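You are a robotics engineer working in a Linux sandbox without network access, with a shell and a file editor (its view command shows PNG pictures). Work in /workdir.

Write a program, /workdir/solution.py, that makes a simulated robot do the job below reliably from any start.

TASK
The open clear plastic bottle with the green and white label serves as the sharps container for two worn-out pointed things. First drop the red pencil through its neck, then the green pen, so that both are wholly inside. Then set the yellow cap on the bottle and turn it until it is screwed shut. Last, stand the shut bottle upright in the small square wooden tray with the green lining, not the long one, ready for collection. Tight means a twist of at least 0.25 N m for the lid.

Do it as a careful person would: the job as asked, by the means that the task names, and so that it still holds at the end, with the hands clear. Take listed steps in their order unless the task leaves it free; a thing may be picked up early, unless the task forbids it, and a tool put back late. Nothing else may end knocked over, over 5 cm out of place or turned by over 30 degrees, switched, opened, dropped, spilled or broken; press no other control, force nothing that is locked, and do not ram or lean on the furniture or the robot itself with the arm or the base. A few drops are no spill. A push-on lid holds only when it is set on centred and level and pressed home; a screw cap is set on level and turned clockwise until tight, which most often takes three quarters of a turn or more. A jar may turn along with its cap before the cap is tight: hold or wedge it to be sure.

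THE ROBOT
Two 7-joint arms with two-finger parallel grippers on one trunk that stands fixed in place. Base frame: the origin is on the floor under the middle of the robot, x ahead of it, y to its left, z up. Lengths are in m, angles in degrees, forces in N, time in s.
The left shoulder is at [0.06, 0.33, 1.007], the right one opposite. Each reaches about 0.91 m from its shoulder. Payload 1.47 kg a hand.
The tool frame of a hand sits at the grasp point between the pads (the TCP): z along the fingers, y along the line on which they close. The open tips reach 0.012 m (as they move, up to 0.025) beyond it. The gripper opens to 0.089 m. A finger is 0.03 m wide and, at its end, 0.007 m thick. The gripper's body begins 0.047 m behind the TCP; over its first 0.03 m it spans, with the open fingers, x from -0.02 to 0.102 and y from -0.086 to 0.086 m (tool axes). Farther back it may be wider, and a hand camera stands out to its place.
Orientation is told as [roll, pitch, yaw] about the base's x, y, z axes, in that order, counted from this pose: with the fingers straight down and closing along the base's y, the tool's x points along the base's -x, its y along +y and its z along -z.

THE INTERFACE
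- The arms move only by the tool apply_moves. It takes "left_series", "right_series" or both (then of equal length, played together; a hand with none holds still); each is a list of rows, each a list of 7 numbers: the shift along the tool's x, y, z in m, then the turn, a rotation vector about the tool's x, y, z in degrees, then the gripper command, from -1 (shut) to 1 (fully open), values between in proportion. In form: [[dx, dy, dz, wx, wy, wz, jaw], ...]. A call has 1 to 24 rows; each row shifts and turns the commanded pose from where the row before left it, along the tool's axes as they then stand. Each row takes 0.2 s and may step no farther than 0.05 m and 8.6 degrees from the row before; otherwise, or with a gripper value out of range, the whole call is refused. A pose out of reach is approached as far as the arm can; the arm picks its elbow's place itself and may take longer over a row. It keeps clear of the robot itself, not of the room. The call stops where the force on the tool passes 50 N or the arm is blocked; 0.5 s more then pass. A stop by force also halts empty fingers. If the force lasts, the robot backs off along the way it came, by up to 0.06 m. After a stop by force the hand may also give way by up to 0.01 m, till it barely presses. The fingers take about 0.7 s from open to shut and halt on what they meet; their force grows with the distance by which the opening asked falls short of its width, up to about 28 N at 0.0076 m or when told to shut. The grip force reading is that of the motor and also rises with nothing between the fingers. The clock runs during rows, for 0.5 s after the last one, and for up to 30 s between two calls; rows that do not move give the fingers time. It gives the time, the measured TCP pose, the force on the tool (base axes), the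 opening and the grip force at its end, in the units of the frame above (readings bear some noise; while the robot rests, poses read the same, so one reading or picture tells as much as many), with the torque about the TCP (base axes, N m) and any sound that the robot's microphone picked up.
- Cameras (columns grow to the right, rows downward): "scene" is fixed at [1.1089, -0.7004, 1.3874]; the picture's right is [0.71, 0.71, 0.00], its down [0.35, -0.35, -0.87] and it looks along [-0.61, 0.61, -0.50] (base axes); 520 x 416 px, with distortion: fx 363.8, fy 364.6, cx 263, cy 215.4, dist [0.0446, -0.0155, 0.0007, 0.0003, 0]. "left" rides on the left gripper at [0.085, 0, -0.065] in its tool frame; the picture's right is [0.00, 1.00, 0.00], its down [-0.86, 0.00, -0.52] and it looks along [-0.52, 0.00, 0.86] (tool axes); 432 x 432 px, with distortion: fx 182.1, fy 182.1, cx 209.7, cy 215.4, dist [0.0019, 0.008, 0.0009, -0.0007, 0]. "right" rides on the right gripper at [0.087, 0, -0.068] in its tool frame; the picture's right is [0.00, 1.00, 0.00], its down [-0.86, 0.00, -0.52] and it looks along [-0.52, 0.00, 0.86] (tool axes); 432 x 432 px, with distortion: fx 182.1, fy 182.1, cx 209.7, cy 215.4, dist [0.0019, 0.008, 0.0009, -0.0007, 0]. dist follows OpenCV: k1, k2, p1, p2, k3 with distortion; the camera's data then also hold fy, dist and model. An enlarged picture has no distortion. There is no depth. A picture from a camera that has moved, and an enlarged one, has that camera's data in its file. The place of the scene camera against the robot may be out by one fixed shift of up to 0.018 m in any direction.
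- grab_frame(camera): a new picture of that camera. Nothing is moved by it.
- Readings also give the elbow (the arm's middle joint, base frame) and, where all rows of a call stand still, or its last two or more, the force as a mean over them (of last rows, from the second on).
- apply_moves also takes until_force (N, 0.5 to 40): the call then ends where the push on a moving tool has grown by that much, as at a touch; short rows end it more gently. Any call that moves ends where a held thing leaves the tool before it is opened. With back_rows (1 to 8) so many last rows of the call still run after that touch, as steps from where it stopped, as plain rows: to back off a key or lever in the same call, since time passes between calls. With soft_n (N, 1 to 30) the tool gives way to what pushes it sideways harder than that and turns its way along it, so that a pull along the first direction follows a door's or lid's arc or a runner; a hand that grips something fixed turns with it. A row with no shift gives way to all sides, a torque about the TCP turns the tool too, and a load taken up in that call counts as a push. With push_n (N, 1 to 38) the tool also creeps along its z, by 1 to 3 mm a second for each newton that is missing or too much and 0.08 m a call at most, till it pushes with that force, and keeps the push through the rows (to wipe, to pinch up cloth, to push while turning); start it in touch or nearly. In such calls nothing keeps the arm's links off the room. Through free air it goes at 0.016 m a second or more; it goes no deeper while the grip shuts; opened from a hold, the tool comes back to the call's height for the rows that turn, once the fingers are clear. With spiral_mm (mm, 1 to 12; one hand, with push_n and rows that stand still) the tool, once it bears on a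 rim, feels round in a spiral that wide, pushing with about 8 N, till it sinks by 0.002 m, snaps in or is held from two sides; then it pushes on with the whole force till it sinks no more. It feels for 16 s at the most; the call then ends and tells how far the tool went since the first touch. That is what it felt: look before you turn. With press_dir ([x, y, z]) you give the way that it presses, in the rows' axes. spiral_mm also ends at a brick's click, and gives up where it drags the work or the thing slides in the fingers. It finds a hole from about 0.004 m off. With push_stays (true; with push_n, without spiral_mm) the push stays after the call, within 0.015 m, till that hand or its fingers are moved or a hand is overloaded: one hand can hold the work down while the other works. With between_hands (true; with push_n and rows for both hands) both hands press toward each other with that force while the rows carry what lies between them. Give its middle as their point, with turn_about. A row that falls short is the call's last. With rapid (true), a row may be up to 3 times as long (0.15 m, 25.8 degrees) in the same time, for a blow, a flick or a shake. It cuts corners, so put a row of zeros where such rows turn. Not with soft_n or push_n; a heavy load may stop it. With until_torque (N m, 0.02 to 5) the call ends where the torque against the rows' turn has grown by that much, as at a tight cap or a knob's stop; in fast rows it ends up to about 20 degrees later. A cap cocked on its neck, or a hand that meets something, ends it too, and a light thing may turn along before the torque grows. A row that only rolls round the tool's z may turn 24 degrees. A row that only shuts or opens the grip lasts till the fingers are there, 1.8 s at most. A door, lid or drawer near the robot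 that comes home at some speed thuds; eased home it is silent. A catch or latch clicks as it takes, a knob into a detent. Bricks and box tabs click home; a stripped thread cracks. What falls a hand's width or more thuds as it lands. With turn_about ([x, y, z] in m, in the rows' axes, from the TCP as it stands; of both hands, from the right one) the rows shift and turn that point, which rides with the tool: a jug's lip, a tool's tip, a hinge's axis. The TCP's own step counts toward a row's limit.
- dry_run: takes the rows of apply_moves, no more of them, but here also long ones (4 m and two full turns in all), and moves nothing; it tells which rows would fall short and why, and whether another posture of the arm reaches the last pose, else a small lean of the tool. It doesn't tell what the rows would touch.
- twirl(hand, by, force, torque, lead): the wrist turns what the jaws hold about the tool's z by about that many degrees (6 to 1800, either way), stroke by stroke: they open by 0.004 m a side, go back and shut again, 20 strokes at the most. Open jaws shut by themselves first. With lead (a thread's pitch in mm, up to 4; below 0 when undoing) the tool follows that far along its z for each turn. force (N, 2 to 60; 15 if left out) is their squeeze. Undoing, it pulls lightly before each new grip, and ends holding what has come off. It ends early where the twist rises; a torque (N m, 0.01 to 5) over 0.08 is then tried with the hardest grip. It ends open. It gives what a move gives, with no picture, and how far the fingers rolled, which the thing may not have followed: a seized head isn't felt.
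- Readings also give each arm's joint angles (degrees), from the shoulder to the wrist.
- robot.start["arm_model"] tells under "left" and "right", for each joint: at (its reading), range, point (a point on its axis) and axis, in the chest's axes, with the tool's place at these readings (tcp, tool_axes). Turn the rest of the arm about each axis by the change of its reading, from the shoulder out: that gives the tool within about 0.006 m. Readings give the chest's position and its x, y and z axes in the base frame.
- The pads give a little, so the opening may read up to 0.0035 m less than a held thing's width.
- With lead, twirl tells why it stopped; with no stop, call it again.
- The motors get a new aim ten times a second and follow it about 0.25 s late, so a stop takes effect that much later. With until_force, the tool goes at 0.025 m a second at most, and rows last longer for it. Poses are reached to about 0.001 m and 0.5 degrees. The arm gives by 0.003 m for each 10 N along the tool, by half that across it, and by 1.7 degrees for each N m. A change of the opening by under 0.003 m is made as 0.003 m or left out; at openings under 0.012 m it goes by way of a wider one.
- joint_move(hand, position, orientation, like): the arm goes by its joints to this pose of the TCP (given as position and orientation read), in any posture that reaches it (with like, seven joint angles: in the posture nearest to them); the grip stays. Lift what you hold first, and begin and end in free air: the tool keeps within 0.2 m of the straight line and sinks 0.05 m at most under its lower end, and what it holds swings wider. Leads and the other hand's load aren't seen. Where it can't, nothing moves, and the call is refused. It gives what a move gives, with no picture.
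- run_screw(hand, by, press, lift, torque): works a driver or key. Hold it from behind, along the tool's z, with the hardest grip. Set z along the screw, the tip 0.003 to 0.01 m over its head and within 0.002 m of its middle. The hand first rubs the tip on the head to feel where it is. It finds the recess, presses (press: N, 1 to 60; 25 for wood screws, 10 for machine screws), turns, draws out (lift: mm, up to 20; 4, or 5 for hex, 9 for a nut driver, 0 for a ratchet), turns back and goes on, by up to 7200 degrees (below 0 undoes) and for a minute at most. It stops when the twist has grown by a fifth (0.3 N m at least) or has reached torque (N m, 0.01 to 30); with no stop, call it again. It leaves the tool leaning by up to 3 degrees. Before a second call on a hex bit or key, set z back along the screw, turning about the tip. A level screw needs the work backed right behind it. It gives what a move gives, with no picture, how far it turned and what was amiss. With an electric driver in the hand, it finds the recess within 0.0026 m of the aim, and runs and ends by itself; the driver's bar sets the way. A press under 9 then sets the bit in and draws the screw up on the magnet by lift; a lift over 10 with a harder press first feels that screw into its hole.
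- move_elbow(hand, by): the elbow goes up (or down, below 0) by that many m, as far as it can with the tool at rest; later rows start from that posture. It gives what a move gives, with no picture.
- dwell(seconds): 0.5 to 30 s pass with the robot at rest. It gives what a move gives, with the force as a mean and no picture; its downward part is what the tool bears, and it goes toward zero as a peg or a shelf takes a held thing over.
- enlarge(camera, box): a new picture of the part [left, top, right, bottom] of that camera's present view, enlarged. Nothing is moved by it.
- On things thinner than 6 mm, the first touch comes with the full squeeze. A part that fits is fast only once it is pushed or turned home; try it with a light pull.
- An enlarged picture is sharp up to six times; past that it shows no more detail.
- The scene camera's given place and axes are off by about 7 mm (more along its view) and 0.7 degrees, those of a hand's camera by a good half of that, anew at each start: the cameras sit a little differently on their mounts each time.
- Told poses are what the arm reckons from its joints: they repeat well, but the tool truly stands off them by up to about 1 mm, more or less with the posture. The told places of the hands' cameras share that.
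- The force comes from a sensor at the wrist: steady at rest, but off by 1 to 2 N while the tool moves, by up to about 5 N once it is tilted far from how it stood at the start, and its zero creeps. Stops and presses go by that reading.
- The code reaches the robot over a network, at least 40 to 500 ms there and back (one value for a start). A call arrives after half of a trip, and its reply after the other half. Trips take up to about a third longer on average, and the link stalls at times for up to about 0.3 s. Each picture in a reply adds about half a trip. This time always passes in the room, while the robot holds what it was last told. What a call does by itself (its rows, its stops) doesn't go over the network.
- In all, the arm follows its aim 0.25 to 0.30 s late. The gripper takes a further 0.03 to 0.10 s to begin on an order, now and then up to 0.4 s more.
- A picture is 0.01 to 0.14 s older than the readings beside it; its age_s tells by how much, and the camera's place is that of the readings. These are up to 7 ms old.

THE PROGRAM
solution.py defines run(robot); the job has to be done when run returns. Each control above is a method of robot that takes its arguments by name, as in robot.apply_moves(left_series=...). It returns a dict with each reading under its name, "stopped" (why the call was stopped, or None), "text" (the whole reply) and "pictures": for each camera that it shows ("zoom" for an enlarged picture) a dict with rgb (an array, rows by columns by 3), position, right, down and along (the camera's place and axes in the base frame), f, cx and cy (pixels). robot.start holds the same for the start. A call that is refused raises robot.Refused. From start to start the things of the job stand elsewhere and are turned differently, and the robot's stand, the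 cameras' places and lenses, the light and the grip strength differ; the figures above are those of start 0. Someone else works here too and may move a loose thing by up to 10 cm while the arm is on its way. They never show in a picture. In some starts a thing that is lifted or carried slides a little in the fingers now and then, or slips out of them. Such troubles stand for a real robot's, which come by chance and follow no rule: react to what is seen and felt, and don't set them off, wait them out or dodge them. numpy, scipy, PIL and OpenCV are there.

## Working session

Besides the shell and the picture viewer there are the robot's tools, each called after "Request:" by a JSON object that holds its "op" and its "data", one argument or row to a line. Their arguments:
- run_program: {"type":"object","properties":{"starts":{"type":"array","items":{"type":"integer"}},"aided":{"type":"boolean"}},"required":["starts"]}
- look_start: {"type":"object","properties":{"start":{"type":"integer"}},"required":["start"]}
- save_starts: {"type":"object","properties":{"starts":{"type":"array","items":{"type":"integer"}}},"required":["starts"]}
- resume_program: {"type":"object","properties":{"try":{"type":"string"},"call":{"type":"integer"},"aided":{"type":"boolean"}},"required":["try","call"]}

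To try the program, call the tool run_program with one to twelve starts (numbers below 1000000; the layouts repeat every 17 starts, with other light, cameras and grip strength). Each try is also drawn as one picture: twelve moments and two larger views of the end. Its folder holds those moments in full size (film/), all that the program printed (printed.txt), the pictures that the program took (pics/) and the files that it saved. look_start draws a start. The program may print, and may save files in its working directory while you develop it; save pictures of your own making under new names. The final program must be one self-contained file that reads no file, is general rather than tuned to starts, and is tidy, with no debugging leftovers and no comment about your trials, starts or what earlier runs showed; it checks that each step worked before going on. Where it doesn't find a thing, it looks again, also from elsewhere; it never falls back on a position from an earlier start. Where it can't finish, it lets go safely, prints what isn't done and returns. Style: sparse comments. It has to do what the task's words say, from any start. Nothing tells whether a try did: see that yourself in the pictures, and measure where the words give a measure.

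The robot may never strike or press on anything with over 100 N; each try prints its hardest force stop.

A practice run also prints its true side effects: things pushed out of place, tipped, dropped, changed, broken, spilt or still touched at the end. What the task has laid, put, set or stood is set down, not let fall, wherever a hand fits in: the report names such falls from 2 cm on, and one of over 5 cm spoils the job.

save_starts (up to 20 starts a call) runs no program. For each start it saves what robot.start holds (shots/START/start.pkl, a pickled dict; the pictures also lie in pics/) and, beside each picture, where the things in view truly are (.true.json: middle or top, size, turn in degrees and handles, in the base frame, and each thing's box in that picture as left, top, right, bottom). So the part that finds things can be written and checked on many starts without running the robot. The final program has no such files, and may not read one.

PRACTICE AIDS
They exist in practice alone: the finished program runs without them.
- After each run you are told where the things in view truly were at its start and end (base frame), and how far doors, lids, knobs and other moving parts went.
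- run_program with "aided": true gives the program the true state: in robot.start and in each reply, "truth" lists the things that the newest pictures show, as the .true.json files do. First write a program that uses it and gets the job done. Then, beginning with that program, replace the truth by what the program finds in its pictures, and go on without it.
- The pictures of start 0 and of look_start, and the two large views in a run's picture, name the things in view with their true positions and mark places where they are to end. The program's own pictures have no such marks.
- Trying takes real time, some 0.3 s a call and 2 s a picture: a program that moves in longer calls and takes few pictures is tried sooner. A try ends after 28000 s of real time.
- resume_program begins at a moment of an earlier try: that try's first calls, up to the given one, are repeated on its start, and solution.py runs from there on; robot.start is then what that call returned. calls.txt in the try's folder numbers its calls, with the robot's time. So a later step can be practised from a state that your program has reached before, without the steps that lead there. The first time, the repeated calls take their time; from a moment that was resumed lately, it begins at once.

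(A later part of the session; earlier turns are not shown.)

```bash
cd /workdir; cat dev/src/p1.py dev/src/p2.py
```

```text
"""Drop the pencil and the pen into the bottle, screw its cap on and stand it in the square tray."""
from collections import namedtuple

import cv2
import numpy as np
from scipy import ndimage
from scipy.optimize import least_squares
from scipy.spatial.transform import Rotation

HANDS = ('left', 'right')
SIDE = {'left': 1, 'right': -1}
OTHER = {'left': 'right', 'right': 'left'}
UP = np.array([0.0, 0.0, 1.0])
POINT_DOWN = np.diag([-1.0, 1.0, -1.0])
FULL_GAP = 0.0889

TABLE = 0.75
WORK_AREA = [(0.34, 0.88), (-0.66, 0.6)]
MID_TABLE = [(0.55, 0.64), (-0.46, 0.47)]
LOOKOUTS = (0.6, 0.19, 1.18, 5), (0.52, 0.3, 1.2, 0), (0.62, 0.16, 1.12, 80), (0.5, 0.18, 1.15, 180)
TRAVEL, LEVEL_TRAVEL = TABLE + 0.28, TABLE + 0.34
BOTTLE_RADIUS = 0.032
MOUTH = TABLE + 0.213
RING_RADIUS, RING = 0.0152, TABLE + 0.1975
CAP_RADIUS, CAP_HEIGHT = 0.01555, 0.012
TRAY_HALF, TRAY_FLOOR, TRAY_RIM = 0.037, TABLE + 0.005, TABLE + 0.016
TIGHT, TIGHT_ENOUGH = 0.36, 0.31
MOST_SLIPS, MOST_TROUBLES = 16, 6

# Distances run from the tip; band is the coloured part of the barrel.
Stick = namedtuple('Stick', 'name colour length radius band')
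PENCIL = Stick('pencil', 'red', 0.172, 0.0038, (0.014, 0.149))
PEN = Stick('pen', 'green', 0.142, 0.005, (0.053, 0.135))
STICK_GRIP, PINCH_HEIGHT = 0.085, 0.0262
GRIP_WIDTHS = {'pencil': (0.003, 0.016), 'pen': (0.003, 0.016), 'cap': (0.027, 0.036), 'neck': (0.022, 0.038),
               'bottle': (0.058, 0.068)}


def note(*a):  #dbg
    with open('log.txt', 'a') as f: print(f'{note.time:.1f}#{note.calls}', *a, file=f)  #dbg
note.time, note.calls = 0, 0  #dbg
np.set_printoptions(precision=4, suppress=True, linewidth=200)  #dbg
class Trouble(Exception):
    """A step could not be done."""


def heading(degrees):
    a = np.radians(degrees)
    return np.stack([np.cos(a), np.sin(a), np.zeros_like(a)], -1)


def bearing(vector):
    return np.degrees(np.arctan2(vector[..., 1], vector[..., 0]))


def wrap(degrees):
    return (degrees + 180) % 360 - 180


def at(point, z):
    return np.array([point[0], point[1], z])


def apart(a, b):
    return np.linalg.norm(a[..., :2] - b[..., :2], axis=-1)


def pose(point, yaw, lean=0.0, toward=0.0):
    """Position, yaw, and the fingers' lean out of the plumb line as a level vector in degrees."""
    return np.r_[point, yaw, lean * heading(toward)[:2]]


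def swing(lean):
    return Rotation.from_rotvec([lean[1], -lean[0], 0], degrees=True).as_matrix()


def tool_axes(q):
    return swing(q[4:]) @ Rotation.from_euler('z', q[3], degrees=True).as_matrix() @ POINT_DOWN


class View:
    """An undistorted picture with its camera's corrected place and its colour maps."""

    def __init__(self, picture, mount, white):
        self.picture = picture
        self.told_axes = np.array([picture[k] for k in ('right', 'down', 'along')], float).T
        self.eye, self.axes = self.camera(mount)
        rgb = cv2.GaussianBlur((picture['rgb'] / white).astype(np.float32), (0, 0), 0.7)
        r, g, b = cv2.split(rgb)
        self.light = np.log(rgb.mean(2) + 6)
        level = np.maximum(r, g) + 8
        self.colour = {'yellow': (np.minimum(r, g) - b - np.maximum(r - 1.4 * g, 0)) / level,
                       'red': (r - g - np.abs(g - b)) / level,
                       'green': (g - np.maximum(r, b)) / level}

    def camera(self, mount):
        return (self.picture['position'] + self.told_axes @ mount[:3],
                self.told_axes @ Rotation.from_rotvec(mount[3:]).as_matrix())

    def project(self, points):
        seen = (points - self.eye) @ self.axes
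        depth = np.maximum(seen[..., 2:], 1e-3)
        return self.picture['f'] * seen[..., :2] / depth + [self.picture['cx'], self.picture['cy']]

    def shows(self, points):
        pixels = self.project(points)
        return np.all((pixels > 1) & (pixels < np.array(self.light.shape[::-1]) - 2), -1)

    def sample(self, image, points):
        """The image's values at a two-dimensional array of points in the room."""
        pixels = self.project(points).astype(np.float32)
        return np.vstack([cv2.remap(image, part, None, cv2.INTER_LINEAR, borderMode=cv2.BORDER_REPLICATE)
                          for part in np.array_split(pixels, len(pixels) // 30000 + 1)])

    def pixel_size(self, point):
        return np.linalg.norm(point - self.eye) / self.picture['f']


def level_grid(area, z, step):
    x, y = np.meshgrid(np.arange(*area[0], step), np.arange(*area[1], step), indexing='ij')
    return np.stack([x, y, np.full_like(x, z)], -1)


def around(point, reach):
    return [(point[0] - reach, point[0] + reach), (point[1] - reach, point[1] + reach)]


def fit_outline(view, image, outline, guess, spans, plane=UP):
    """Fits a flat outline(parameters) -> (points, outward normals) to where the image falls off outward.

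    Gives the parameters and the share of the outline that lies on a clear edge.
    """
    guess = np.r_[guess, 0.0]
    for span in spans:
        points, outward = outline(guess[:-1])
        normals = np.cross(np.cross(plane, outward), points - view.eye)
        normals *= (np.sign((normals * outward).sum(1)) / np.linalg.norm(normals, axis=1))[:, None]
        pixel = view.pixel_size(points[0])
        span = max(span, 2.5 * pixel)
        steps = guess[-1] + np.linspace(span, -span, 61)
        profiles = view.sample(image, points[:, None] + steps[:, None] * normals[:, None])
        rise = ndimage.gaussian_filter1d(np.maximum.accumulate(profiles, 1), 4, axis=1, order=1, mode='nearest')
        edges = points + steps[rise.argmax(1), None] * normals
        weight = np.clip(rise.max(1) / 0.006, 0, 1) * view.shows(points)
        scale = max(span / 6, pixel / 2)

        # The last parameter takes up blur and rounded corners, which swell the outline evenly.
        def misfit(p, start=guess):
            off = ((outline(p[:-1])[0] - edges) * normals).sum(1) + p[-1]
            return np.r_[weight * off / scale, 10 * (p - start), p[-1] / 0.001]

        guess = least_squares(misfit, guess, loss='cauchy', x_scale=0.001).x
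    view.swell = guess[-1]  #dbg
    view.share = np.mean((np.abs(misfit(guess)[:len(weight)]) < 2) & (weight > 0.6))  #dbg
    return guess[:-1], np.mean((np.abs(misfit(guess)[:len(weight)]) < 2) & (weight > 0.6))


def near_arc(view, centres, radius, z, spread, count):
    """Points and outward normals on the camera's side of level circles."""
    facing = bearing(view.eye - centres)
    normals = heading(np.asarray(facing)[..., None] + np.linspace(-spread, spread, count))
    return (centres * [1, 1, 0] + z * UP)[..., None, :] + radius * normals, normals


def fit_round(view, centre, radius, z, spread=88, slack=0.003):
    """The centre of a yellow cylinder's lower edge from its near arc, or None."""
    normals = near_arc(view, centre, radius, z, spread, 45)[1]
    found, share = fit_outline(view, view.colour['yellow'], lambda c: (at(c, z) + radius * normals, normals),
                               centre[:2], (slack, slack / 2, 0.0015, 0.001))
    return at(found, z) if share > 0.5 else None


def ring_scores(view, centres, spared):
    """How well a ring shows at these places; so many fifths of its arc may have something yellow behind them."""
    yellow = view.colour['yellow']
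    band = view.sample(yellow, near_arc(view, centres, RING_RADIUS - 0.0005, RING + 0.002, 100, 20)[0])
    beyond = view.sample(yellow, near_arc(view, centres, RING_RADIUS + 0.004, RING - 0.001, 100, 20)[0])
    contrast = np.sort((band - np.maximum(beyond, 0.05)).reshape(-1, 5, 4).mean(2), 1)
    return (contrast[:, spared:].mean(1) + contrast[:, spared]) / 2


def cap_scores(view, centres):
    yellow = view.colour['yellow']
    face = view.sample(yellow, near_arc(view, centres, 0.6 * CAP_RADIUS, TABLE + CAP_HEIGHT, 160, 9)[0])
    beyond = near_arc(view, centres, CAP_RADIUS + 0.006, TABLE, 165, 12)[0]
    beyond[:, [0, 1, 2, 9, 10, 11], 2] += CAP_HEIGHT
    return (face.mean(1) + face.min(1)) / 2 - np.sort(np.maximum(view.sample(yellow, beyond), 0.05), 1)[:, 6:].mean(1)


def best_place(views, scores, least, area, z, step):
    """Where the views agree most with a yellow pattern and with each other: the best view and the place, or None."""
    grid = level_grid(area, z, step)
    table = np.zeros((len(views),) + grid.shape[:2])
    for view, sheet in zip(views, table):
        size = 2 * int(0.017 / view.pixel_size(grid.mean((0, 1)))) + 3
        close = view.sample(cv2.dilate(view.colour['yellow'], np.ones((size, size))), grid)
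        worth = view.shows(grid) & (close > 0.2)
        if worth.any():
            sheet[worth] = np.maximum(scores(view, grid[worth]), 0)
    nearby = ndimage.maximum_filter(table, 2 * int(0.013 / step) + 1, axes=(1, 2))
    total = (1.2 * table + nearby.sum(0) - nearby) * (table > least)
    index, i, j = np.unravel_index(total.argmax(), total.shape)
    best_place.score = nearby[:, i, j], total.max(), (total * (apart(grid, grid[i, j]) > 0.04)).max()  #dbg
    return (views[index], grid[i, j]) if total.any() else None


def find_ring(views, area, spared=1):
    """The bottle's axis, from the yellow ring on its neck."""
    found = best_place(views, lambda view, centres: ring_scores(view, centres, spared), 0.12, area, RING, 0.0015)
    return found and fit_round(*found, RING_RADIUS, RING)


def find_cap(views, area):
    found = best_place(views, cap_scores, 0.15, area, TABLE, 0.0025)
    return found and fit_round(*found, CAP_RADIUS, TABLE, slack=0.007)


def square(centre, yaw, half, z, count):
    """Points and outward normals along the four sides of a level square."""
    normals = np.repeat(heading(yaw + np.arange(0, 360, 90)), count, 0)
    along = np.tile(np.linspace(-0.75, 0.75, count), 4)[:, None] * np.cross(UP, normals)
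    return at(centre, z) + half * (normals + along), normals


def along_sides(view, colour, places, yaw, half, z):
    points = places[:, None] * [1, 1, 0] + square((0, 0), yaw, half, z, 5)[0]
    return view.sample(view.colour[colour], points).reshape(-1, 4, 5).mean(2)


def rim_contrast(view, places, yaw):
    """How clearly each side of the tray's wooden rim stands out, were the tray at these places."""
    return (along_sides(view, 'yellow', places, yaw, TRAY_HALF + 0.003, TRAY_RIM)
            - along_sides(view, 'yellow', places, yaw, TRAY_HALF + 0.018, TRAY_RIM))


def find_tray(views, area):
    """The middle of the empty small tray: a green square with a wooden rim on all four sides."""
    best = (0.09, None, None, None)
    grid = level_grid(area, TRAY_FLOOR, 0.003).reshape(-1, 3)
    for view in views:
        inside = grid[:, None] + 0.022 * heading(np.arange(0, 360, 45))
        lining = np.sort(view.sample(view.colour['green'], inside), 1)[:, 1]
        places = grid[(lining > 0.05) & view.shows(inside).all(1)]
        for yaw in range(0, 90, 6) if len(places) else ():
            rim = rim_contrast(view, places, yaw)
            green = along_sides(view, 'green', places, yaw, 0.026, TRAY_FLOOR)
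            score = np.minimum(rim.min(1), 0.1) + rim.mean(1) / 2 + np.minimum(green.min(1) - 0.1, 0)
            if score.max() > best[0]:
                best = (score.max(), view, places[score.argmax()], yaw)
    find_tray.dbg = best  #dbg
    _, view, centre, yaw = best
    if view is None:
        return None

    def lining_edge(p):
        points, normals = square(p, np.degrees(p[2] / TRAY_HALF), TRAY_HALF, TRAY_FLOOR, 12)
        points[((view.eye - points) * normals).sum(1) > 0, 2] = TRAY_RIM
        return points, normals

    found, share = fit_outline(view, view.colour['green'], lining_edge, np.r_[centre[:2], np.radians(yaw) * TRAY_HALF],
                               (0.005, 0.003, 0.002))
    return at(found, TRAY_FLOOR) if share > 0.6 else None


def behind_bottle(view, points, bottle):
    """Which points the bottle's labelled body stands in front of."""
    hidden = np.zeros(points.shape[:-1], bool)
    for z in np.arange(TABLE + 0.04, TABLE + 0.14, 0.015):
        crossing = points + (view.eye - points) * (z - points[..., 2:]) / (view.eye[2] - points[..., 2:])
        hidden |= np.linalg.norm((crossing - bottle)[..., :2], axis=-1) < BOTTLE_RADIUS + 0.008
    return hidden


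def bands(view, stick, origin, axes, extent, angles, bottle=None):
    """The likeliest places of a stick's coloured band in the plane of two axes: score, middle and direction."""
    step, half = 0.0015, (stick.band[1] - stick.band[0]) / 2
    grid = origin + level_grid(extent, 0, step)[..., :2] @ axes
    colour = view.sample(view.colour[stick.colour], grid)
    thin = cv2.morphologyEx(cv2.GaussianBlur(colour, (0, 0), 0.8), cv2.MORPH_TOPHAT,
                            cv2.getStructuringElement(cv2.MORPH_ELLIPSE, (15, 15)))
    thin = np.clip(np.minimum(thin - 0.05, 2 * colour) / 0.22, 0, 1) * view.shows(grid)
    if bottle is not None:
        thin *= ~behind_bottle(view, grid, bottle)
    size = int((half + 0.015) / step)
    offsets = np.stack(np.mgrid[-size:size + 1, -size:size + 1], -1) * step
    scores = []
    for angle in angles:
        along, across = (np.abs(offsets @ heading(angle + a)[:2]) for a in (0, 90))
        band = (along < half) & (across < 0.002)
        flanks = (along < half) & (across > 0.009) & (across < 0.02)
        ends = (along > half + 0.003) & (along < half + 0.012) & (across < 0.002)
        kernel = band / band.sum() - 2 * flanks / flanks.sum() - 0.3 * ends / ends.sum()
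        scores.append(cv2.filter2D(thin, -1, kernel.astype(np.float32), borderType=cv2.BORDER_CONSTANT))
    score, angle = np.max(scores, 0), np.array(angles)[np.argmax(scores, 0)]

    def edge(p):
        along, across = (heading(np.degrees(p[2] / half) + a)[:2] @ axes for a in (0, 90))
        run = np.linspace(-0.95, 0.95, 24)[:, None] * half * along
        cut = np.linspace(-0.4, 0.4, 3)[:, None] * stick.radius * across
        points = np.vstack([run + stick.radius * across, run - stick.radius * across, cut + half * along, cut - half * along])
        return origin + p[:2] @ axes + points, np.repeat([across, -across, along, -along], [24, 24, 3, 3], 0)

    for _ in range(4):
        peak = np.unravel_index(score.argmax(), score.shape)
        if score[peak] < 0.25:
            return
        guess = np.r_[axes @ (grid[peak] - origin), np.radians(angle[peak]) * half]
        p = fit_outline(view, view.colour[stick.colour], edge, guess, (0.004, 0.002), np.cross(*axes))[0]
        yield score[peak], origin + p[:2] @ axes, heading(np.degrees(p[2] / half))[:2] @ axes
        score[np.linalg.norm(grid - grid[peak], axis=-1) < 0.04] = 0


def pointedness(view, stick, middle, way):
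    """How much the stick's two ends look as they should if it points this way; about 1 if they do."""
    tip = middle + sum(stick.band) / 2 * way

    def ridge(image, start, end):
        line = tip - np.linspace(start, end, 8)[:, None] * way
        strip = view.sample(image, line + np.array([0, -0.01, 0.01])[:, None, None] * np.cross(UP, way)).mean(1)
        return strip[0] - strip[1:].mean()

    if not view.shows(np.array([tip - 0.008 * way, tip - stick.band[1] * way])).all():
        return 0
    if stick is PENCIL:
        red = view.colour['red']
        return (ridge(view.colour['yellow'], 0.005, 0.012) + ridge(red, 0.164, 0.17) - ridge(red, 0.153, 0.159)
                - max(ridge(red, -0.012, 0.004), 0)) / 0.3
    return (ridge(view.light, 0.008, 0.017) - ridge(view.light, 0.045, 0.051)) / 0.6


def lies_free(view, stick, middle, way):
    """The share of the band that has the same plain ground on both sides."""
    line = middle + np.linspace(-0.5, 0.5, 20)[:, None] * (stick.band[1] - stick.band[0]) * way
    flanks = line + np.array([-0.021, -0.013, 0.013, 0.021])[:, None, None] * np.cross(UP, way)
    plain = np.ptp(view.sample(view.light, flanks), axis=0) < 0.8
    return np.mean(plain & (view.sample(view.colour[stick.colour], flanks).max(0) < 0.17))


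def find_lying(views, area, stick, bottle, last_tip=None):
    """The tip of a stick that lies on the table and the way it points, or None."""
    best, found = 0.8, None
    find_lying.dbg = []  #dbg
    for view in views:
        for score, middle, way in bands(view, stick, (TABLE + stick.radius) * UP, np.eye(3)[:2], area,
                                        range(0, 180, 4), bottle):
            score -= max(0.8 - lies_free(view, stick, middle, way), 0)
            for way in (way, -way):
                tip, cue = middle + sum(stick.band) / 2 * way, pointedness(view, stick, middle, way)
                if last_tip is not None and apart(tip, last_tip) < 0.015:
                    cue = max(cue, 0.5)
                find_lying.dbg.append((round(float(score), 2), round(float(cue), 2)))  #dbg
                if cue > 0.3 and score + 0.4 * min(cue, 1.2) > best:
                    best, found = score + 0.4 * min(cue, 1.2), (tip, way)
    return found


def bare_reach(views, area):
    """A grid on the table and how far the table is bare about each of its points."""
    step = 0.0025
    grid = level_grid(area, TABLE, step)
    bare = np.zeros(grid.shape[:2], bool)
    for view in views:
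        slopes = [ndimage.gaussian_gradient_magnitude(view.sample(image, grid), 1.2) / limit
                  for image, limit in ((view.light, 0.06), (view.colour['green'], 0.025), (view.colour['yellow'], 0.03))]
        bare |= ndimage.binary_erosion((np.max(slopes, 0) < 1) & view.shows(grid), iterations=3)
    return grid, (ndimage.distance_transform_edt(bare) + 3) * step
```

```bash
cd /workdir; cat dev/src/p3.py
```

```text
class Rig:
    """The two arms and their cameras."""

    def __init__(self, robot):
        self.robot = robot
        self.state = dict(robot.start)
        self.jaw = {h: 1.0 for h in HANDS}
        self.mount = {h: np.zeros(6) for h in HANDS}
        self.sightings = {h: [] for h in HANDS}
        self.shoulder, self.lens, self.white = {}, {}, {}
        for h in HANDS:
            picture = robot.start['pictures'][h]
            self.shoulder[h] = np.add(self.state['chest position'], self.state['arm_model'][h]['point'][0])
            # The pale gripper body at the picture's foot serves as the white reference.
            body = np.median(picture['rgb'][400:, 130:300].reshape(-1, 3), 0) + 1.0
            self.white[h] = body / body[1]
            axes = self.axes(h)
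            self.lens[h] = dict(picture, position=axes.T @ (picture['position'] - self.position(h)),
                                **{k: axes.T @ picture[k] for k in ('right', 'down', 'along')})

    def call(self, control, **arguments):
        reply = getattr(self.robot, control)(**arguments)
        self.state.update(reply)
        note.time, note.calls = reply.get('time', note.time), note.calls + 1  #dbg
        if note.calls > 800: raise RuntimeError('too many calls')  #dbg
        if 'heard' in reply['text']: note([l for l in reply['text'].split('\n') if 'heard' in l])  #dbg
        return reply

    def position(self, hand):
        return np.array(self.state[hand + '_position'], float)

    def axes(self, hand):
        return Rotation.from_euler('xyz', self.state[hand + '_orientation'], degrees=True).as_matrix() @ POINT_DOWN

    def gap(self, hand):
        return self.state[hand + '_finger_gap']

    def wound(self, hand):
        """The last joint's angle, counted so that it falls as the hand turns clockwise."""
        return SIDE[hand] * self.state[hand + '_joint angles'][6]

    def pose(self, hand):
        axes, position = self.axes(hand), self.position(hand)
        lean = np.degrees(np.arccos(np.clip(-axes[2, 2], -1, 1))) * heading(bearing(axes[:, 2]))[:2]
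        rough = self.outward(hand, position) + 180 + self.wound(hand)
        return np.r_[position, rough + wrap(bearing(swing(lean).T @ -axes[:, 0]) - rough), lean]

    def outward(self, hand, point):
        return bearing(point[..., :2] - self.shoulder[hand][:2])

    def nearer(self, point):
        return min(HANDS, key=lambda h: apart(point, self.shoulder[h]))

    def upright(self, hand, point, yaw):
        return pose(point, self.unwound(hand, point, yaw))

    def unwound(self, hand, point, yaw):
        """The yaw as the wrist can take it: its one turn begins and ends facing outward."""
        out = self.outward(hand, point)
        return out + (yaw - out) % 360

    def swung_aside(self, hand, degrees):
        """The hand's pose, turned about its shoulder and away from the other hand."""
        q, shoulder = self.pose(hand), self.shoulder[hand]
        turn = Rotation.from_euler('z', SIDE[hand] * degrees, degrees=True).as_matrix()
        return np.r_[shoulder + turn @ (q[:3] - shoulder), q[3] + SIDE[hand] * degrees, turn[:2, :2] @ q[4:]]

    def stretch(self, hand, q):
        """How far the wrist is from the shoulder at this pose."""
        fingers = tool_axes(q)[:, 2]
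        arm = q[:3] - 0.247 * fingers - self.shoulder[hand]
        along = arm @ fingers
        return np.hypot(along, np.linalg.norm(arm - along * fingers) - 0.076)

    def within_reach(self, hand, q):
        q = q.copy()
        while self.stretch(hand, q) > 0.632 and np.hypot(*q[4:]) < 60:
            q[4:] += 0.5 * heading(self.outward(hand, q))[:2]
        return q

    def track(self, hand, stops, step):
        poses = [self.pose(hand)]
        for last, q in zip(poses + list(stops), stops):
            count = int(max(np.linalg.norm((q - last)[:3]) / step, np.linalg.norm((q - last)[3:]) / 7.5)) + 1
            for i in range(count):
                goal = self.within_reach(hand, last + (q - last) * (i + 1) / count)
                poses += split(poses[-1], goal)
        return poses[1:]

    def play(self, routes, step=0.04, **options):
        """Takes each hand through its poses; gives why it did not get to the end, if it did not."""
        tracks = {h: self.track(h, stops, step) for h, stops in routes.items()}
        total = max(map(len, tracks.values()))
        for first in range(0, total, 20):
            parts = {h: (t + t[-1:] * total)[first:min(first + 20, total)] for h, t in tracks.items()}
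            rows = {}
            for h, part in parts.items():
                poses = [self.pose(h)] + split(self.pose(h), part[0]) + part[1:]
                rows[h + '_series'] = [row(a, b) + [self.jaw[h]] for a, b in zip(poses, poses[1:])]
            longest = max(map(len, rows.values()))
            rows = {key: r + [[0] * 6 + r[0][6:]] * (longest - len(r)) for key, r in rows.items()}
            stopped = self.call('apply_moves', **rows, **options)['stopped']
            for h, part in parts.items(): note(f"move {h} {np.round(part[-1], 3).tolist()} rows {longest} miss {np.round((self.pose(h) - part[-1]) * [1e3, 1e3, 1e3, 1, 1, 1], 1).tolist()} j {np.round(self.state[h + '_joint angles']).astype(int).tolist()} {stopped or ''}")  #dbg
            if stopped:
                return stopped.split(';')[0]
            for h, part in parts.items():
                miss = self.pose(h) - part[-1]
                if np.linalg.norm(miss[:3]) > 0.01 or np.linalg.norm(miss[3:]) > 8:
                    note('SHORT', self.state['text'][:400])  #dbg
                    return f'the {h} arm could not reach its place'
        return None

    def move(self, hand, *stops, **options):
        return self.play({hand: stops}, **options)

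    def roll(self, hand, yaw):
        """Turns the hand about its own axis."""
        by = self.pose(hand)[3] - yaw
        count = int(abs(by) / 20) + 1
        self.call('apply_moves', **{hand + '_series': [[0, 0, 0, 0, 0, by / count, self.jaw[hand]]] * count})
        note('roll', hand, round(by), round(self.pose(hand)[3] - yaw, 1), self.state['stopped'] or '')  #dbg

    def set_gap(self, hand, gap):
        self.jaw[hand] = float(np.clip(2 * gap / FULL_GAP - 1, -1, 1))

    def grip(self, hand, gap):
        self.set_gap(hand, gap)
        return self.call('apply_moves', **{hand + '_series': [[0, 0, 0, 0, 0, 0, self.jaw[hand]]]})

    def picture(self, hand, box):
        return self.call('enlarge', camera=hand, box=[int(v) for v in box])['pictures']['zoom']

    def view(self, hand, picture):
        return View(picture, self.mount[hand], self.white[hand])

    def look(self, hand, point, radius):
        """An enlarged view of the ball of this radius about the point."""
        lens = self.lens[hand]
        seen = self.axes(hand).T @ (point - self.position(hand)) - lens['position']
        u, v, depth = (seen @ lens[k] for k in ('right', 'down', 'along'))
        depth = max(depth, 0.02)
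        size = lens['rgb'].shape[0]
        half = int(np.clip(lens['f'] * radius * np.linalg.norm(seen) / depth ** 2, size / 12, size / 2))
        u, v = np.clip([lens['cx'] + lens['f'] * u / depth, lens['cy'] + lens['f'] * v / depth], half, size - half)
        return self.view(hand, self.picture(hand, [u - half, v - half, u + half, v + half]))

    def panorama(self, hand):
        """Two enlarged pictures side by side, of all that the camera sees past the fingers."""
        size = len(self.lens[hand]['rgb']) // 2
        halves = [self.picture(hand, [u, 30, u + size, 30 + size]) for u in (0, size)]
        return self.view(hand, dict(halves[0], rgb=np.hstack([half['rgb'] for half in halves])))

    def calibrate(self, hand, sights):
        """Corrects the camera's mount from several sights (view, point) of one thing at a known height.

        Gives the thing's place, or None if the sights disagree.
        """
        groups = self.sightings[hand] + [sights]

        def hits(mount, group):
            for view, point in group:
                eye, axes = view.camera(mount)
                ray = axes @ view.axes.T @ (point - view.eye)
                yield eye + ray * (point[2] - eye[2]) / ray[2], ray / np.linalg.norm(ray)

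        def scatter(mount, group):
            points, rays = map(np.array, zip(*hits(mount, group)))
            centre = np.average(points, 0, rays[:, 2] ** 2)
            return centre, np.cross(points - centre, rays).ravel()

        spread = np.array([0.002, 0.002, 0.005, 0.004, 0.004, 0.004])
        fit = least_squares(lambda m: np.concatenate([m / spread] + [scatter(m, g)[1] / 0.0004 for g in groups]),
                            self.mount[hand], x_scale=spread)
        note('calib', hand, np.round(fit.x[:3] * 1e3, 1), np.round(np.degrees(fit.x[3:]), 2), 'cost', round(fit.cost, 1), scatter(fit.x, sights)[0], np.round(scatter(fit.x, sights)[1] * 1e3, 1))  #dbg
        if fit.cost > 12 + 3 * len(groups):
            return None
        self.sightings[hand], self.mount[hand] = groups, fit.x
        return scatter(fit.x, sights)[0]

    def viewpoint(self, hand, eye, yaw, lean=0.0, toward=0.0):
        """The pose that puts the hand's camera at eye."""
        q = pose(eye, yaw, lean, toward)
        q[:3] -= tool_axes(q) @ self.lens[hand]['position']
        q[3] = self.unwound(hand, q, yaw)
        return q


def row(a, b):
    axes = tool_axes(a)
    turn = Rotation.from_matrix(axes.T @ tool_axes(b)).as_rotvec(degrees=True)
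    return [float(v) for v in np.r_[axes.T @ (b - a)[:3], turn]]


def split(a, b):
    """Poses from a to b, each within one row of the last."""
    step = row(a, b)
    if np.linalg.norm(step[:3]) < 0.049 and np.linalg.norm(step[3:]) < 8.5:
        return [b]
    return split(a, (a + b) / 2) + split((a + b) / 2, b)
```

```bash
cd /workdir; sed -n 1,330p dev/src/p4.py
```

```text
def hand_outline(point, yaw, gap):
    """Circles (centre, radius) that cover a hand pointing down, as seen from above."""
    ahead, aside = heading(yaw), (gap / 2 + 0.022) * heading(yaw + 90)
    return [(point, 0.05), (point - 0.075 * ahead, 0.035), (point + 0.03 * ahead, 0.03),
            (point + aside, 0.025), (point - aside, 0.025)]


def holder_outline(point, approach):
    """The same for a hand that comes at the point from the side."""
    return [(point - back * heading(approach), radius)
            for back, radius in ((0, 0.05), (0.04, 0.085), (0.12, 0.06), (0.2, 0.06), (0.28, 0.06))]


def room(these, those):
    return np.min([apart(a, b) - r - s for a, r in these for b, s in those], 0)


def raised(q, height):
    return q + [0, 0, height, 0, 0, 0]


def at_height(q, z):
    return np.r_[q[:2], z, q[3:]]


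def drawn_back(q, distance):
    return q - np.r_[distance * tool_axes(q)[:, 2], 0, 0, 0]


class Job:
    def __init__(self, robot):
        self.rig = Rig(robot)
        self.bottle = None
        self.tray = None
        self.views = []
        self.table_points = []
        self.taken_from = {}
        self.aimed_by = {}
        self.variant = 0

    # Getting about

    def way_out(self, hand):
        """Poses that take a hand clear of what it was working on."""
        q, stops = self.rig.pose(hand), []
        level = np.hypot(*q[4:]) > 60
        if level and q[2] < MOUTH and apart(q, self.bottle) < 0.11:
            q = np.r_[q[:3] - (0.12 - apart(q, self.bottle)) * heading(bearing(q[4:])), q[3:]]
            stops.append(q)
        clear = LEVEL_TRAVEL if level else TRAVEL
        return stops + [at_height(q, clear)] if q[2] < clear - 0.005 else stops

    def park(self, hand):
        rig = self.rig
        point = np.array([0.42, 0.43 * SIDE[hand], TRAVEL + 0.1])
        turned = rig.pose(hand)[3] - rig.outward(hand, rig.position(hand))
        rig.move(hand, *self.way_out(hand), pose(point, rig.outward(hand, point) + np.clip(turned, 30, 330)))

    def arrive(self, routes, **options):
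        stopped = self.rig.play(routes, **options)
        if stopped:
            raise Trouble(stopped)

    def travel(self, hand, *stops, **options):
        self.arrive({hand: stops}, **options)

    def lower(self, hand, q, force=3, step=0.005):
        """Moves slowly to the pose or to the first touch; gives by how much it stopped short in height."""
        self.rig.move(hand, q, step=step, until_force=force)
        return self.rig.position(hand)[2] - q[2]

    def check_grip(self, hand, name):
        least, most = GRIP_WIDTHS[name]
        if not least < self.rig.gap(hand) < most:
            raise Trouble(f'the {name} is not in the fingers')

    def take(self, hand, name, q):
        """Comes down along the fingers to the pose and shuts them."""
        rig = self.rig
        self.travel(hand, drawn_back(q, 0.02))
        if self.lower(hand, q, 4) > 0.003:
            raise Trouble(f'the fingers met something on their way to the {name}')
        rig.move(hand, q, q)
        rig.grip(hand, 0.0)
        self.taken_from[hand] = rig.pose(hand)
        note('took', name, rig.gap(hand), rig.pose(hand) - q, rig.state[hand + '_wrist_force'])  #dbg
        self.check_grip(hand, name)

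    def let_go(self):
        """Sets down what the hands hold where it was taken from, opens them and parks them."""
        rig = self.rig
        while self.taken_from:
            hand, q = self.taken_from.popitem()
            if rig.gap(hand) > 0.003:
                if apart(rig.position(hand), q) > 0.01:
                    lifted = raised(q, 0.035)
                    if q[2] > RING:
                        rig.move(hand, at_height(rig.pose(hand), lifted[2]), lifted, step=0.025)
                    else:
                        rig.move(hand, *self.way_out(hand), at_height(q, LEVEL_TRAVEL), lifted)
                self.lower(hand, raised(q, -0.002))
        for hand in sorted(HANDS, key=lambda h: -rig.position(h)[2]):
            rig.grip(hand, min(rig.gap(hand) + 0.03, FULL_GAP))
            self.park(hand)

    # Finding things

    def survey(self, finder=bool):
        """Looks the table over with both hands, from more and more places, until finder(views) finds its thing."""
        rig, views, bottle = self.rig, [], None
        for x, y, z, yaw in LOOKOUTS:
            rig.play({h: self.way_out(h) + 2 * [rig.upright(h, np.array([x, y * SIDE[h], z]), yaw * SIDE[h])]
                      for h in HANDS})
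            views = self.views = views + [rig.panorama(h) for h in HANDS]
            if len(views) < 4 + 2 * self.variant:
                continue
            bottle = find_ring(views, WORK_AREA, spared=0)
            note('survey', bottle, best_place.score)  #dbg
            if bottle is not None:
                self.bottle = bottle
                found = finder(views)
                if found is not None:
                    return found
        if bottle is None:
            raise Trouble('the bottle was not found')
        return None

    def find(self, name, finder):
        """Where the last survey shows a thing; if it does not, a new one is made."""
        found = finder(self.views) if self.views else None
        if found is None:
            found = self.survey(finder)
        if found is None:
            raise Trouble(f'the {name} was not found')
        return found

    def find_near(self, hand, name, finder, guess, size):
        """A close look for a thing; gives the view and the thing's place."""
        for reach in (0.012, 0.028):
            view = self.rig.look(hand, guess, size + reach)
            found = finder([view], around(guess, reach))
            note('near', hand, name, reach, found, getattr(best_place, 'score', 0), getattr(view, 'share', 0), getattr(view, 'swell', 0))  #dbg
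            if found is not None:
                return view, found
        raise Trouble(f'the {name} was no longer where it had been seen')

    def sight_ring(self, hand, viewpoint):
        """Looks at the neck from viewpoint(bottle); gives the view and the ring's middle."""
        for _ in range(3):
            q = viewpoint(self.bottle)
            self.travel(hand, q, q)
            view, found = self.find_near(hand, 'bottle', find_ring, self.bottle, RING_RADIUS + 0.004)
            moved, self.bottle = apart(found, self.bottle), found
            if moved < 0.011:
                return view, found
        raise Trouble('the bottle would not be found twice in one place')

    def check_bottle(self, hand, viewpoint, tolerance):
        before = self.bottle
        if apart(self.sight_ring(hand, viewpoint)[1], before) > tolerance:
            raise Trouble('the bottle has been moved')

    def over_neck(self, hand, turned):
        def viewpoint(bottle):
            q = self.rig.within_reach(hand, pose(at(bottle, TRAVEL), self.rig.outward(hand, bottle) + turned))
            return np.r_[bottle - (TRAVEL - RING) * tool_axes(q)[:, 2], q[3:]]
        return viewpoint

    def approach(self, hand, point):
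        """The heading along which this hand comes at the point from the side."""
        far = np.clip((apart(point, self.rig.shoulder[hand]) - 0.8) / 0.08, 0, 1)
        return self.rig.outward(hand, point) - SIDE[hand] * (45 - 25 * far)

    def beside_neck(self, hand):
        """The viewpoint from which this hand watches the other one work at the neck."""
        def viewpoint(bottle):
            way = self.approach(OTHER[hand], bottle) - 90 * SIDE[hand]
            out = self.rig.outward(hand, bottle - 0.12 * heading(way))
            way = out + SIDE[hand] * max(SIDE[hand] * wrap(way - out), 18)
            return self.rig.viewpoint(hand, bottle - 0.24 * heading(way) + (0.14 + 0.015 * self.variant) * UP,
                                      way, 46, way)
        return viewpoint

    def measure_neck(self, hand):
        """Finds the bottle's axis from three sides, which also corrects the hand's camera."""
        first, second = np.add((240, 60)[::SIDE[hand]], 30 * self.variant)
        sights = [self.sight_ring(hand, self.over_neck(hand, first))]
        self.rig.roll(hand, self.rig.pose(hand)[3] + second - first)
        sights += [self.sight_ring(hand, self.over_neck(hand, second)), self.sight_ring(hand, self.beside_neck(hand))]
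        found = self.rig.calibrate(hand, sights)
        if found is None:
            raise Trouble('the sights of the bottle disagree')
        self.bottle = found

    # Carrying the bottle

    def neck_grasp(self, hand, place, goal):
        """The pose that holds the neck at this place, leaning outward far enough to reach bottle and goal."""
        rig = self.rig
        toward = rig.outward(hand, max(goal, self.bottle, key=lambda p: apart(p, rig.shoulder[hand])))
        lean = 12
        while lean < 50 and max(rig.stretch(hand, pose(at(p, MOUTH + 0.035), 0, lean, toward))
                                for p in (goal, self.bottle)) > 0.62:
            lean += 2
        q = pose(at(place, RING), toward + 180, lean, toward)
        return drawn_back(q, 0.016)

    def bottle_hand(self, goal):
        """Chooses the hand that carries the bottle to the goal, and gets it ready."""
        rig = self.rig
        hand = min(HANDS, key=lambda h: max(apart(p, rig.shoulder[h]) for p in (goal, self.bottle)))
        self.park(OTHER[hand])
        rig.set_gap(hand, 0.06)
        if not rig.sightings[hand]:
            self.measure_neck(hand)
            self.park(hand)
        return hand

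    def move_bottle(self, hand, goal):
        """Takes the bottle by its neck, carries it low to the goal and stands it there."""
        rig = self.rig
        q = self.neck_grasp(hand, self.bottle, goal)
        offset = q - np.r_[self.bottle, 0, 0, 0]
        self.check_bottle(hand, lambda bottle: drawn_back(offset + np.r_[bottle, 0, 0, 0], 0.06), 0.025)
        self.take(hand, 'neck', offset + np.r_[self.bottle, 0, 0, 0])
        held = self.taken_from[hand]
        q = offset + np.r_[at(goal, RING + goal[2] - TABLE), 0, 0, 0]
        over = at_height(q, held[2] + 0.032)
        self.travel(hand, at_height(held, over[2]), over, over, step=0.025)
        self.check_grip(hand, 'neck')
        short = self.lower(hand, raised(q, -0.005), step=0.004) - 0.005
        note('set down', short, rig.gap(hand), rig.pose(hand) - q, rig.state[hand + '_wrist_force'])  #dbg
        self.check_grip(hand, 'neck')
        if not -0.003 < short < 0.008:
            raise Trouble('the bottle did not come down at the height of its place')
        del self.taken_from[hand]
        rig.grip(hand, 0.06)
        self.bottle = at(goal, RING)
        self.check_bottle(hand, lambda bottle: drawn_back(offset + np.r_[bottle, 0, 0, 0], 0.07), 0.012)

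    def suits_capping(self, places, cap):
        """Whether one hand could hold the bottle at these places while the other fetches the cap and turns it."""
        hand = self.rig.nearer(cap)
        held = holder_outline(places, self.approach(OTHER[hand], places))
        free = np.max([room(hand_outline(cap, yaw, 0.05), held) for yaw, _ in self.cap_yaws(hand, cap)], 0)
        return ((free > 0.005) & (np.abs(apart(places, self.rig.shoulder[hand]) - 0.5) < 0.135)
                & (apart(places, self.rig.shoulder[OTHER[hand]]) < 0.82))

    def make_room(self, suits):
        """Stands the bottle on a bare place that suits the next step, unless its own does."""
        if suits(self.bottle):
            return
        self.survey()
        grid, bare = bare_reach(self.views, WORK_AREA)
        grid, bare = grid[::2, ::2].reshape(-1, 3), bare[::2, ::2].ravel()
        cap, tray = find_cap(self.views, WORK_AREA), find_tray(self.views, WORK_AREA)
        front = min(p[0] for p in self.table_points + [self.bottle, cap, tray] if p is not None)
        places = grid[(bare > BOTTLE_RADIUS + 0.01) & (grid[:, 0] > front - 0.03)]
        margin = 0.012 * heading(np.arange(0, 360, 60))[:, None]
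        places = places[suits(places + margin).all(0)]
        if not len(places):
            raise Trouble('there is no bare place for the bottle')
        cost = apart(places, self.bottle)
        if cap is not None:
            cost += 0.3 * ~self.suits_capping(places + margin, cap).all(0)
        goal = places[cost.argmin()]
        note('relocate', self.bottle, goal, len(places))  #dbg
        hand = self.bottle_hand(goal)
        self.move_bottle(hand, goal)
        self.park(hand)

    # The pencil and the pen

    def stick_finder(self, stick):
        return lambda views: find_lying(views, WORK_AREA, stick, self.bottle)

    def stick_grasp(self, hand, tip, way, near=None):
        """The pose that pinches a lying stick, with its point toward the hand's camera."""
        point = at(tip - STICK_GRIP * way, TABLE + PINCH_HEIGHT)
        out, yaw = self.rig.outward(hand, point), bearing(way) + 180
        turned = (yaw - out) % 360 if near is None else near + wrap(yaw - near) - out
        return pose(point, out + np.clip(turned, 11, 349))

    def turning_pose(self, hand, q):
        """Where the hand can take a stick from this grasp, low over the table, with room to turn it; or None."""
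        rig, bottle = self.rig, [(self.bottle, BOTTLE_RADIUS)]
        places = level_grid(MID_TABLE, q[2] + 0.03, 0.02).reshape(-1, 3)
        out = rig.outward(hand, places)
        yaws = out + np.clip(q[3] - out, 15, 345)
        shares = np.linspace(0, 1, 15)[:, None]
        path, turns = q[:3] + shares[..., None] * (places - q[:3]), q[3] + shares * (yaws - q[3])
        stick = [(path + along * heading(turns), 0.005) for along in (0.06, 0.09)]
        clear = room(hand_outline(path, turns, 0.01) + stick, bottle)
        suits = ((clear.min(0) > np.minimum(clear[0], 0.017) - 0.002) & (apart(places, self.bottle) > 0.16)
                 & (room(holder_outline(places, self.approach(hand, places)), bottle) > 0.02)
                 & (apart(places, rig.shoulder[hand]) < 0.68) & (SIDE[hand] * (places - self.bottle)[:, 1] > 0.03))
        cost = apart(places, q) + apart(places, self.bottle) / 2 + np.abs(places[:, 0] - np.mean(MID_TABLE[0]))
        best = np.where(suits, cost, np.inf).argmin()
        return pose(places[best], yaws[best]) if suits[best] else None

    def stick_hand(self, tip, way):
        def awkward(hand):
            q, shoulder = self.stick_grasp(hand, tip, way), self.rig.shoulder[hand]
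            beyond = max(apart(q, shoulder) - 0.705, apart(self.bottle, shoulder) - 0.87, 0)
            return beyond, self.turning_pose(hand, q) is None, hand == 'left'
        return min(HANDS, key=awkward)

    def pick_stick(self, stick):
        """Grips the stick, the other hand waiting by the bottle; gives the hand that holds it."""
        rig = self.rig
        tip, way = self.find(stick.name, self.stick_finder(stick))
        self.table_points += [tip, tip - stick.length * way]

        def suits(bottle, margin=0.01):
            return room(hand_outline(tip - STICK_GRIP * way, bearing(-way), 0.03), [(bottle, BOTTLE_RADIUS)]) > margin

        self.make_room(suits)
        hand = self.stick_hand(tip, way)
        watcher, q = OTHER[hand], self.stick_grasp(hand, tip, way)
        self.park(hand)
        if rig.sightings[watcher]:
            self.sight_ring(watcher, self.beside_neck(watcher))
        else:
            self.measure_neck(watcher)
        rig.set_gap(hand, 0.03)
        self.travel(watcher, raised(rig.swung_aside(watcher, 30), 0.05))
        self.travel(hand, at_height(q, TRAVEL + 0.1), at_height(q, TRAVEL))
        for height, radius, tolerance in ((0.13, 0.2, 0.025), (0.045, 0.11, 0.015)):
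            if not suits(self.bottle, 0):
```

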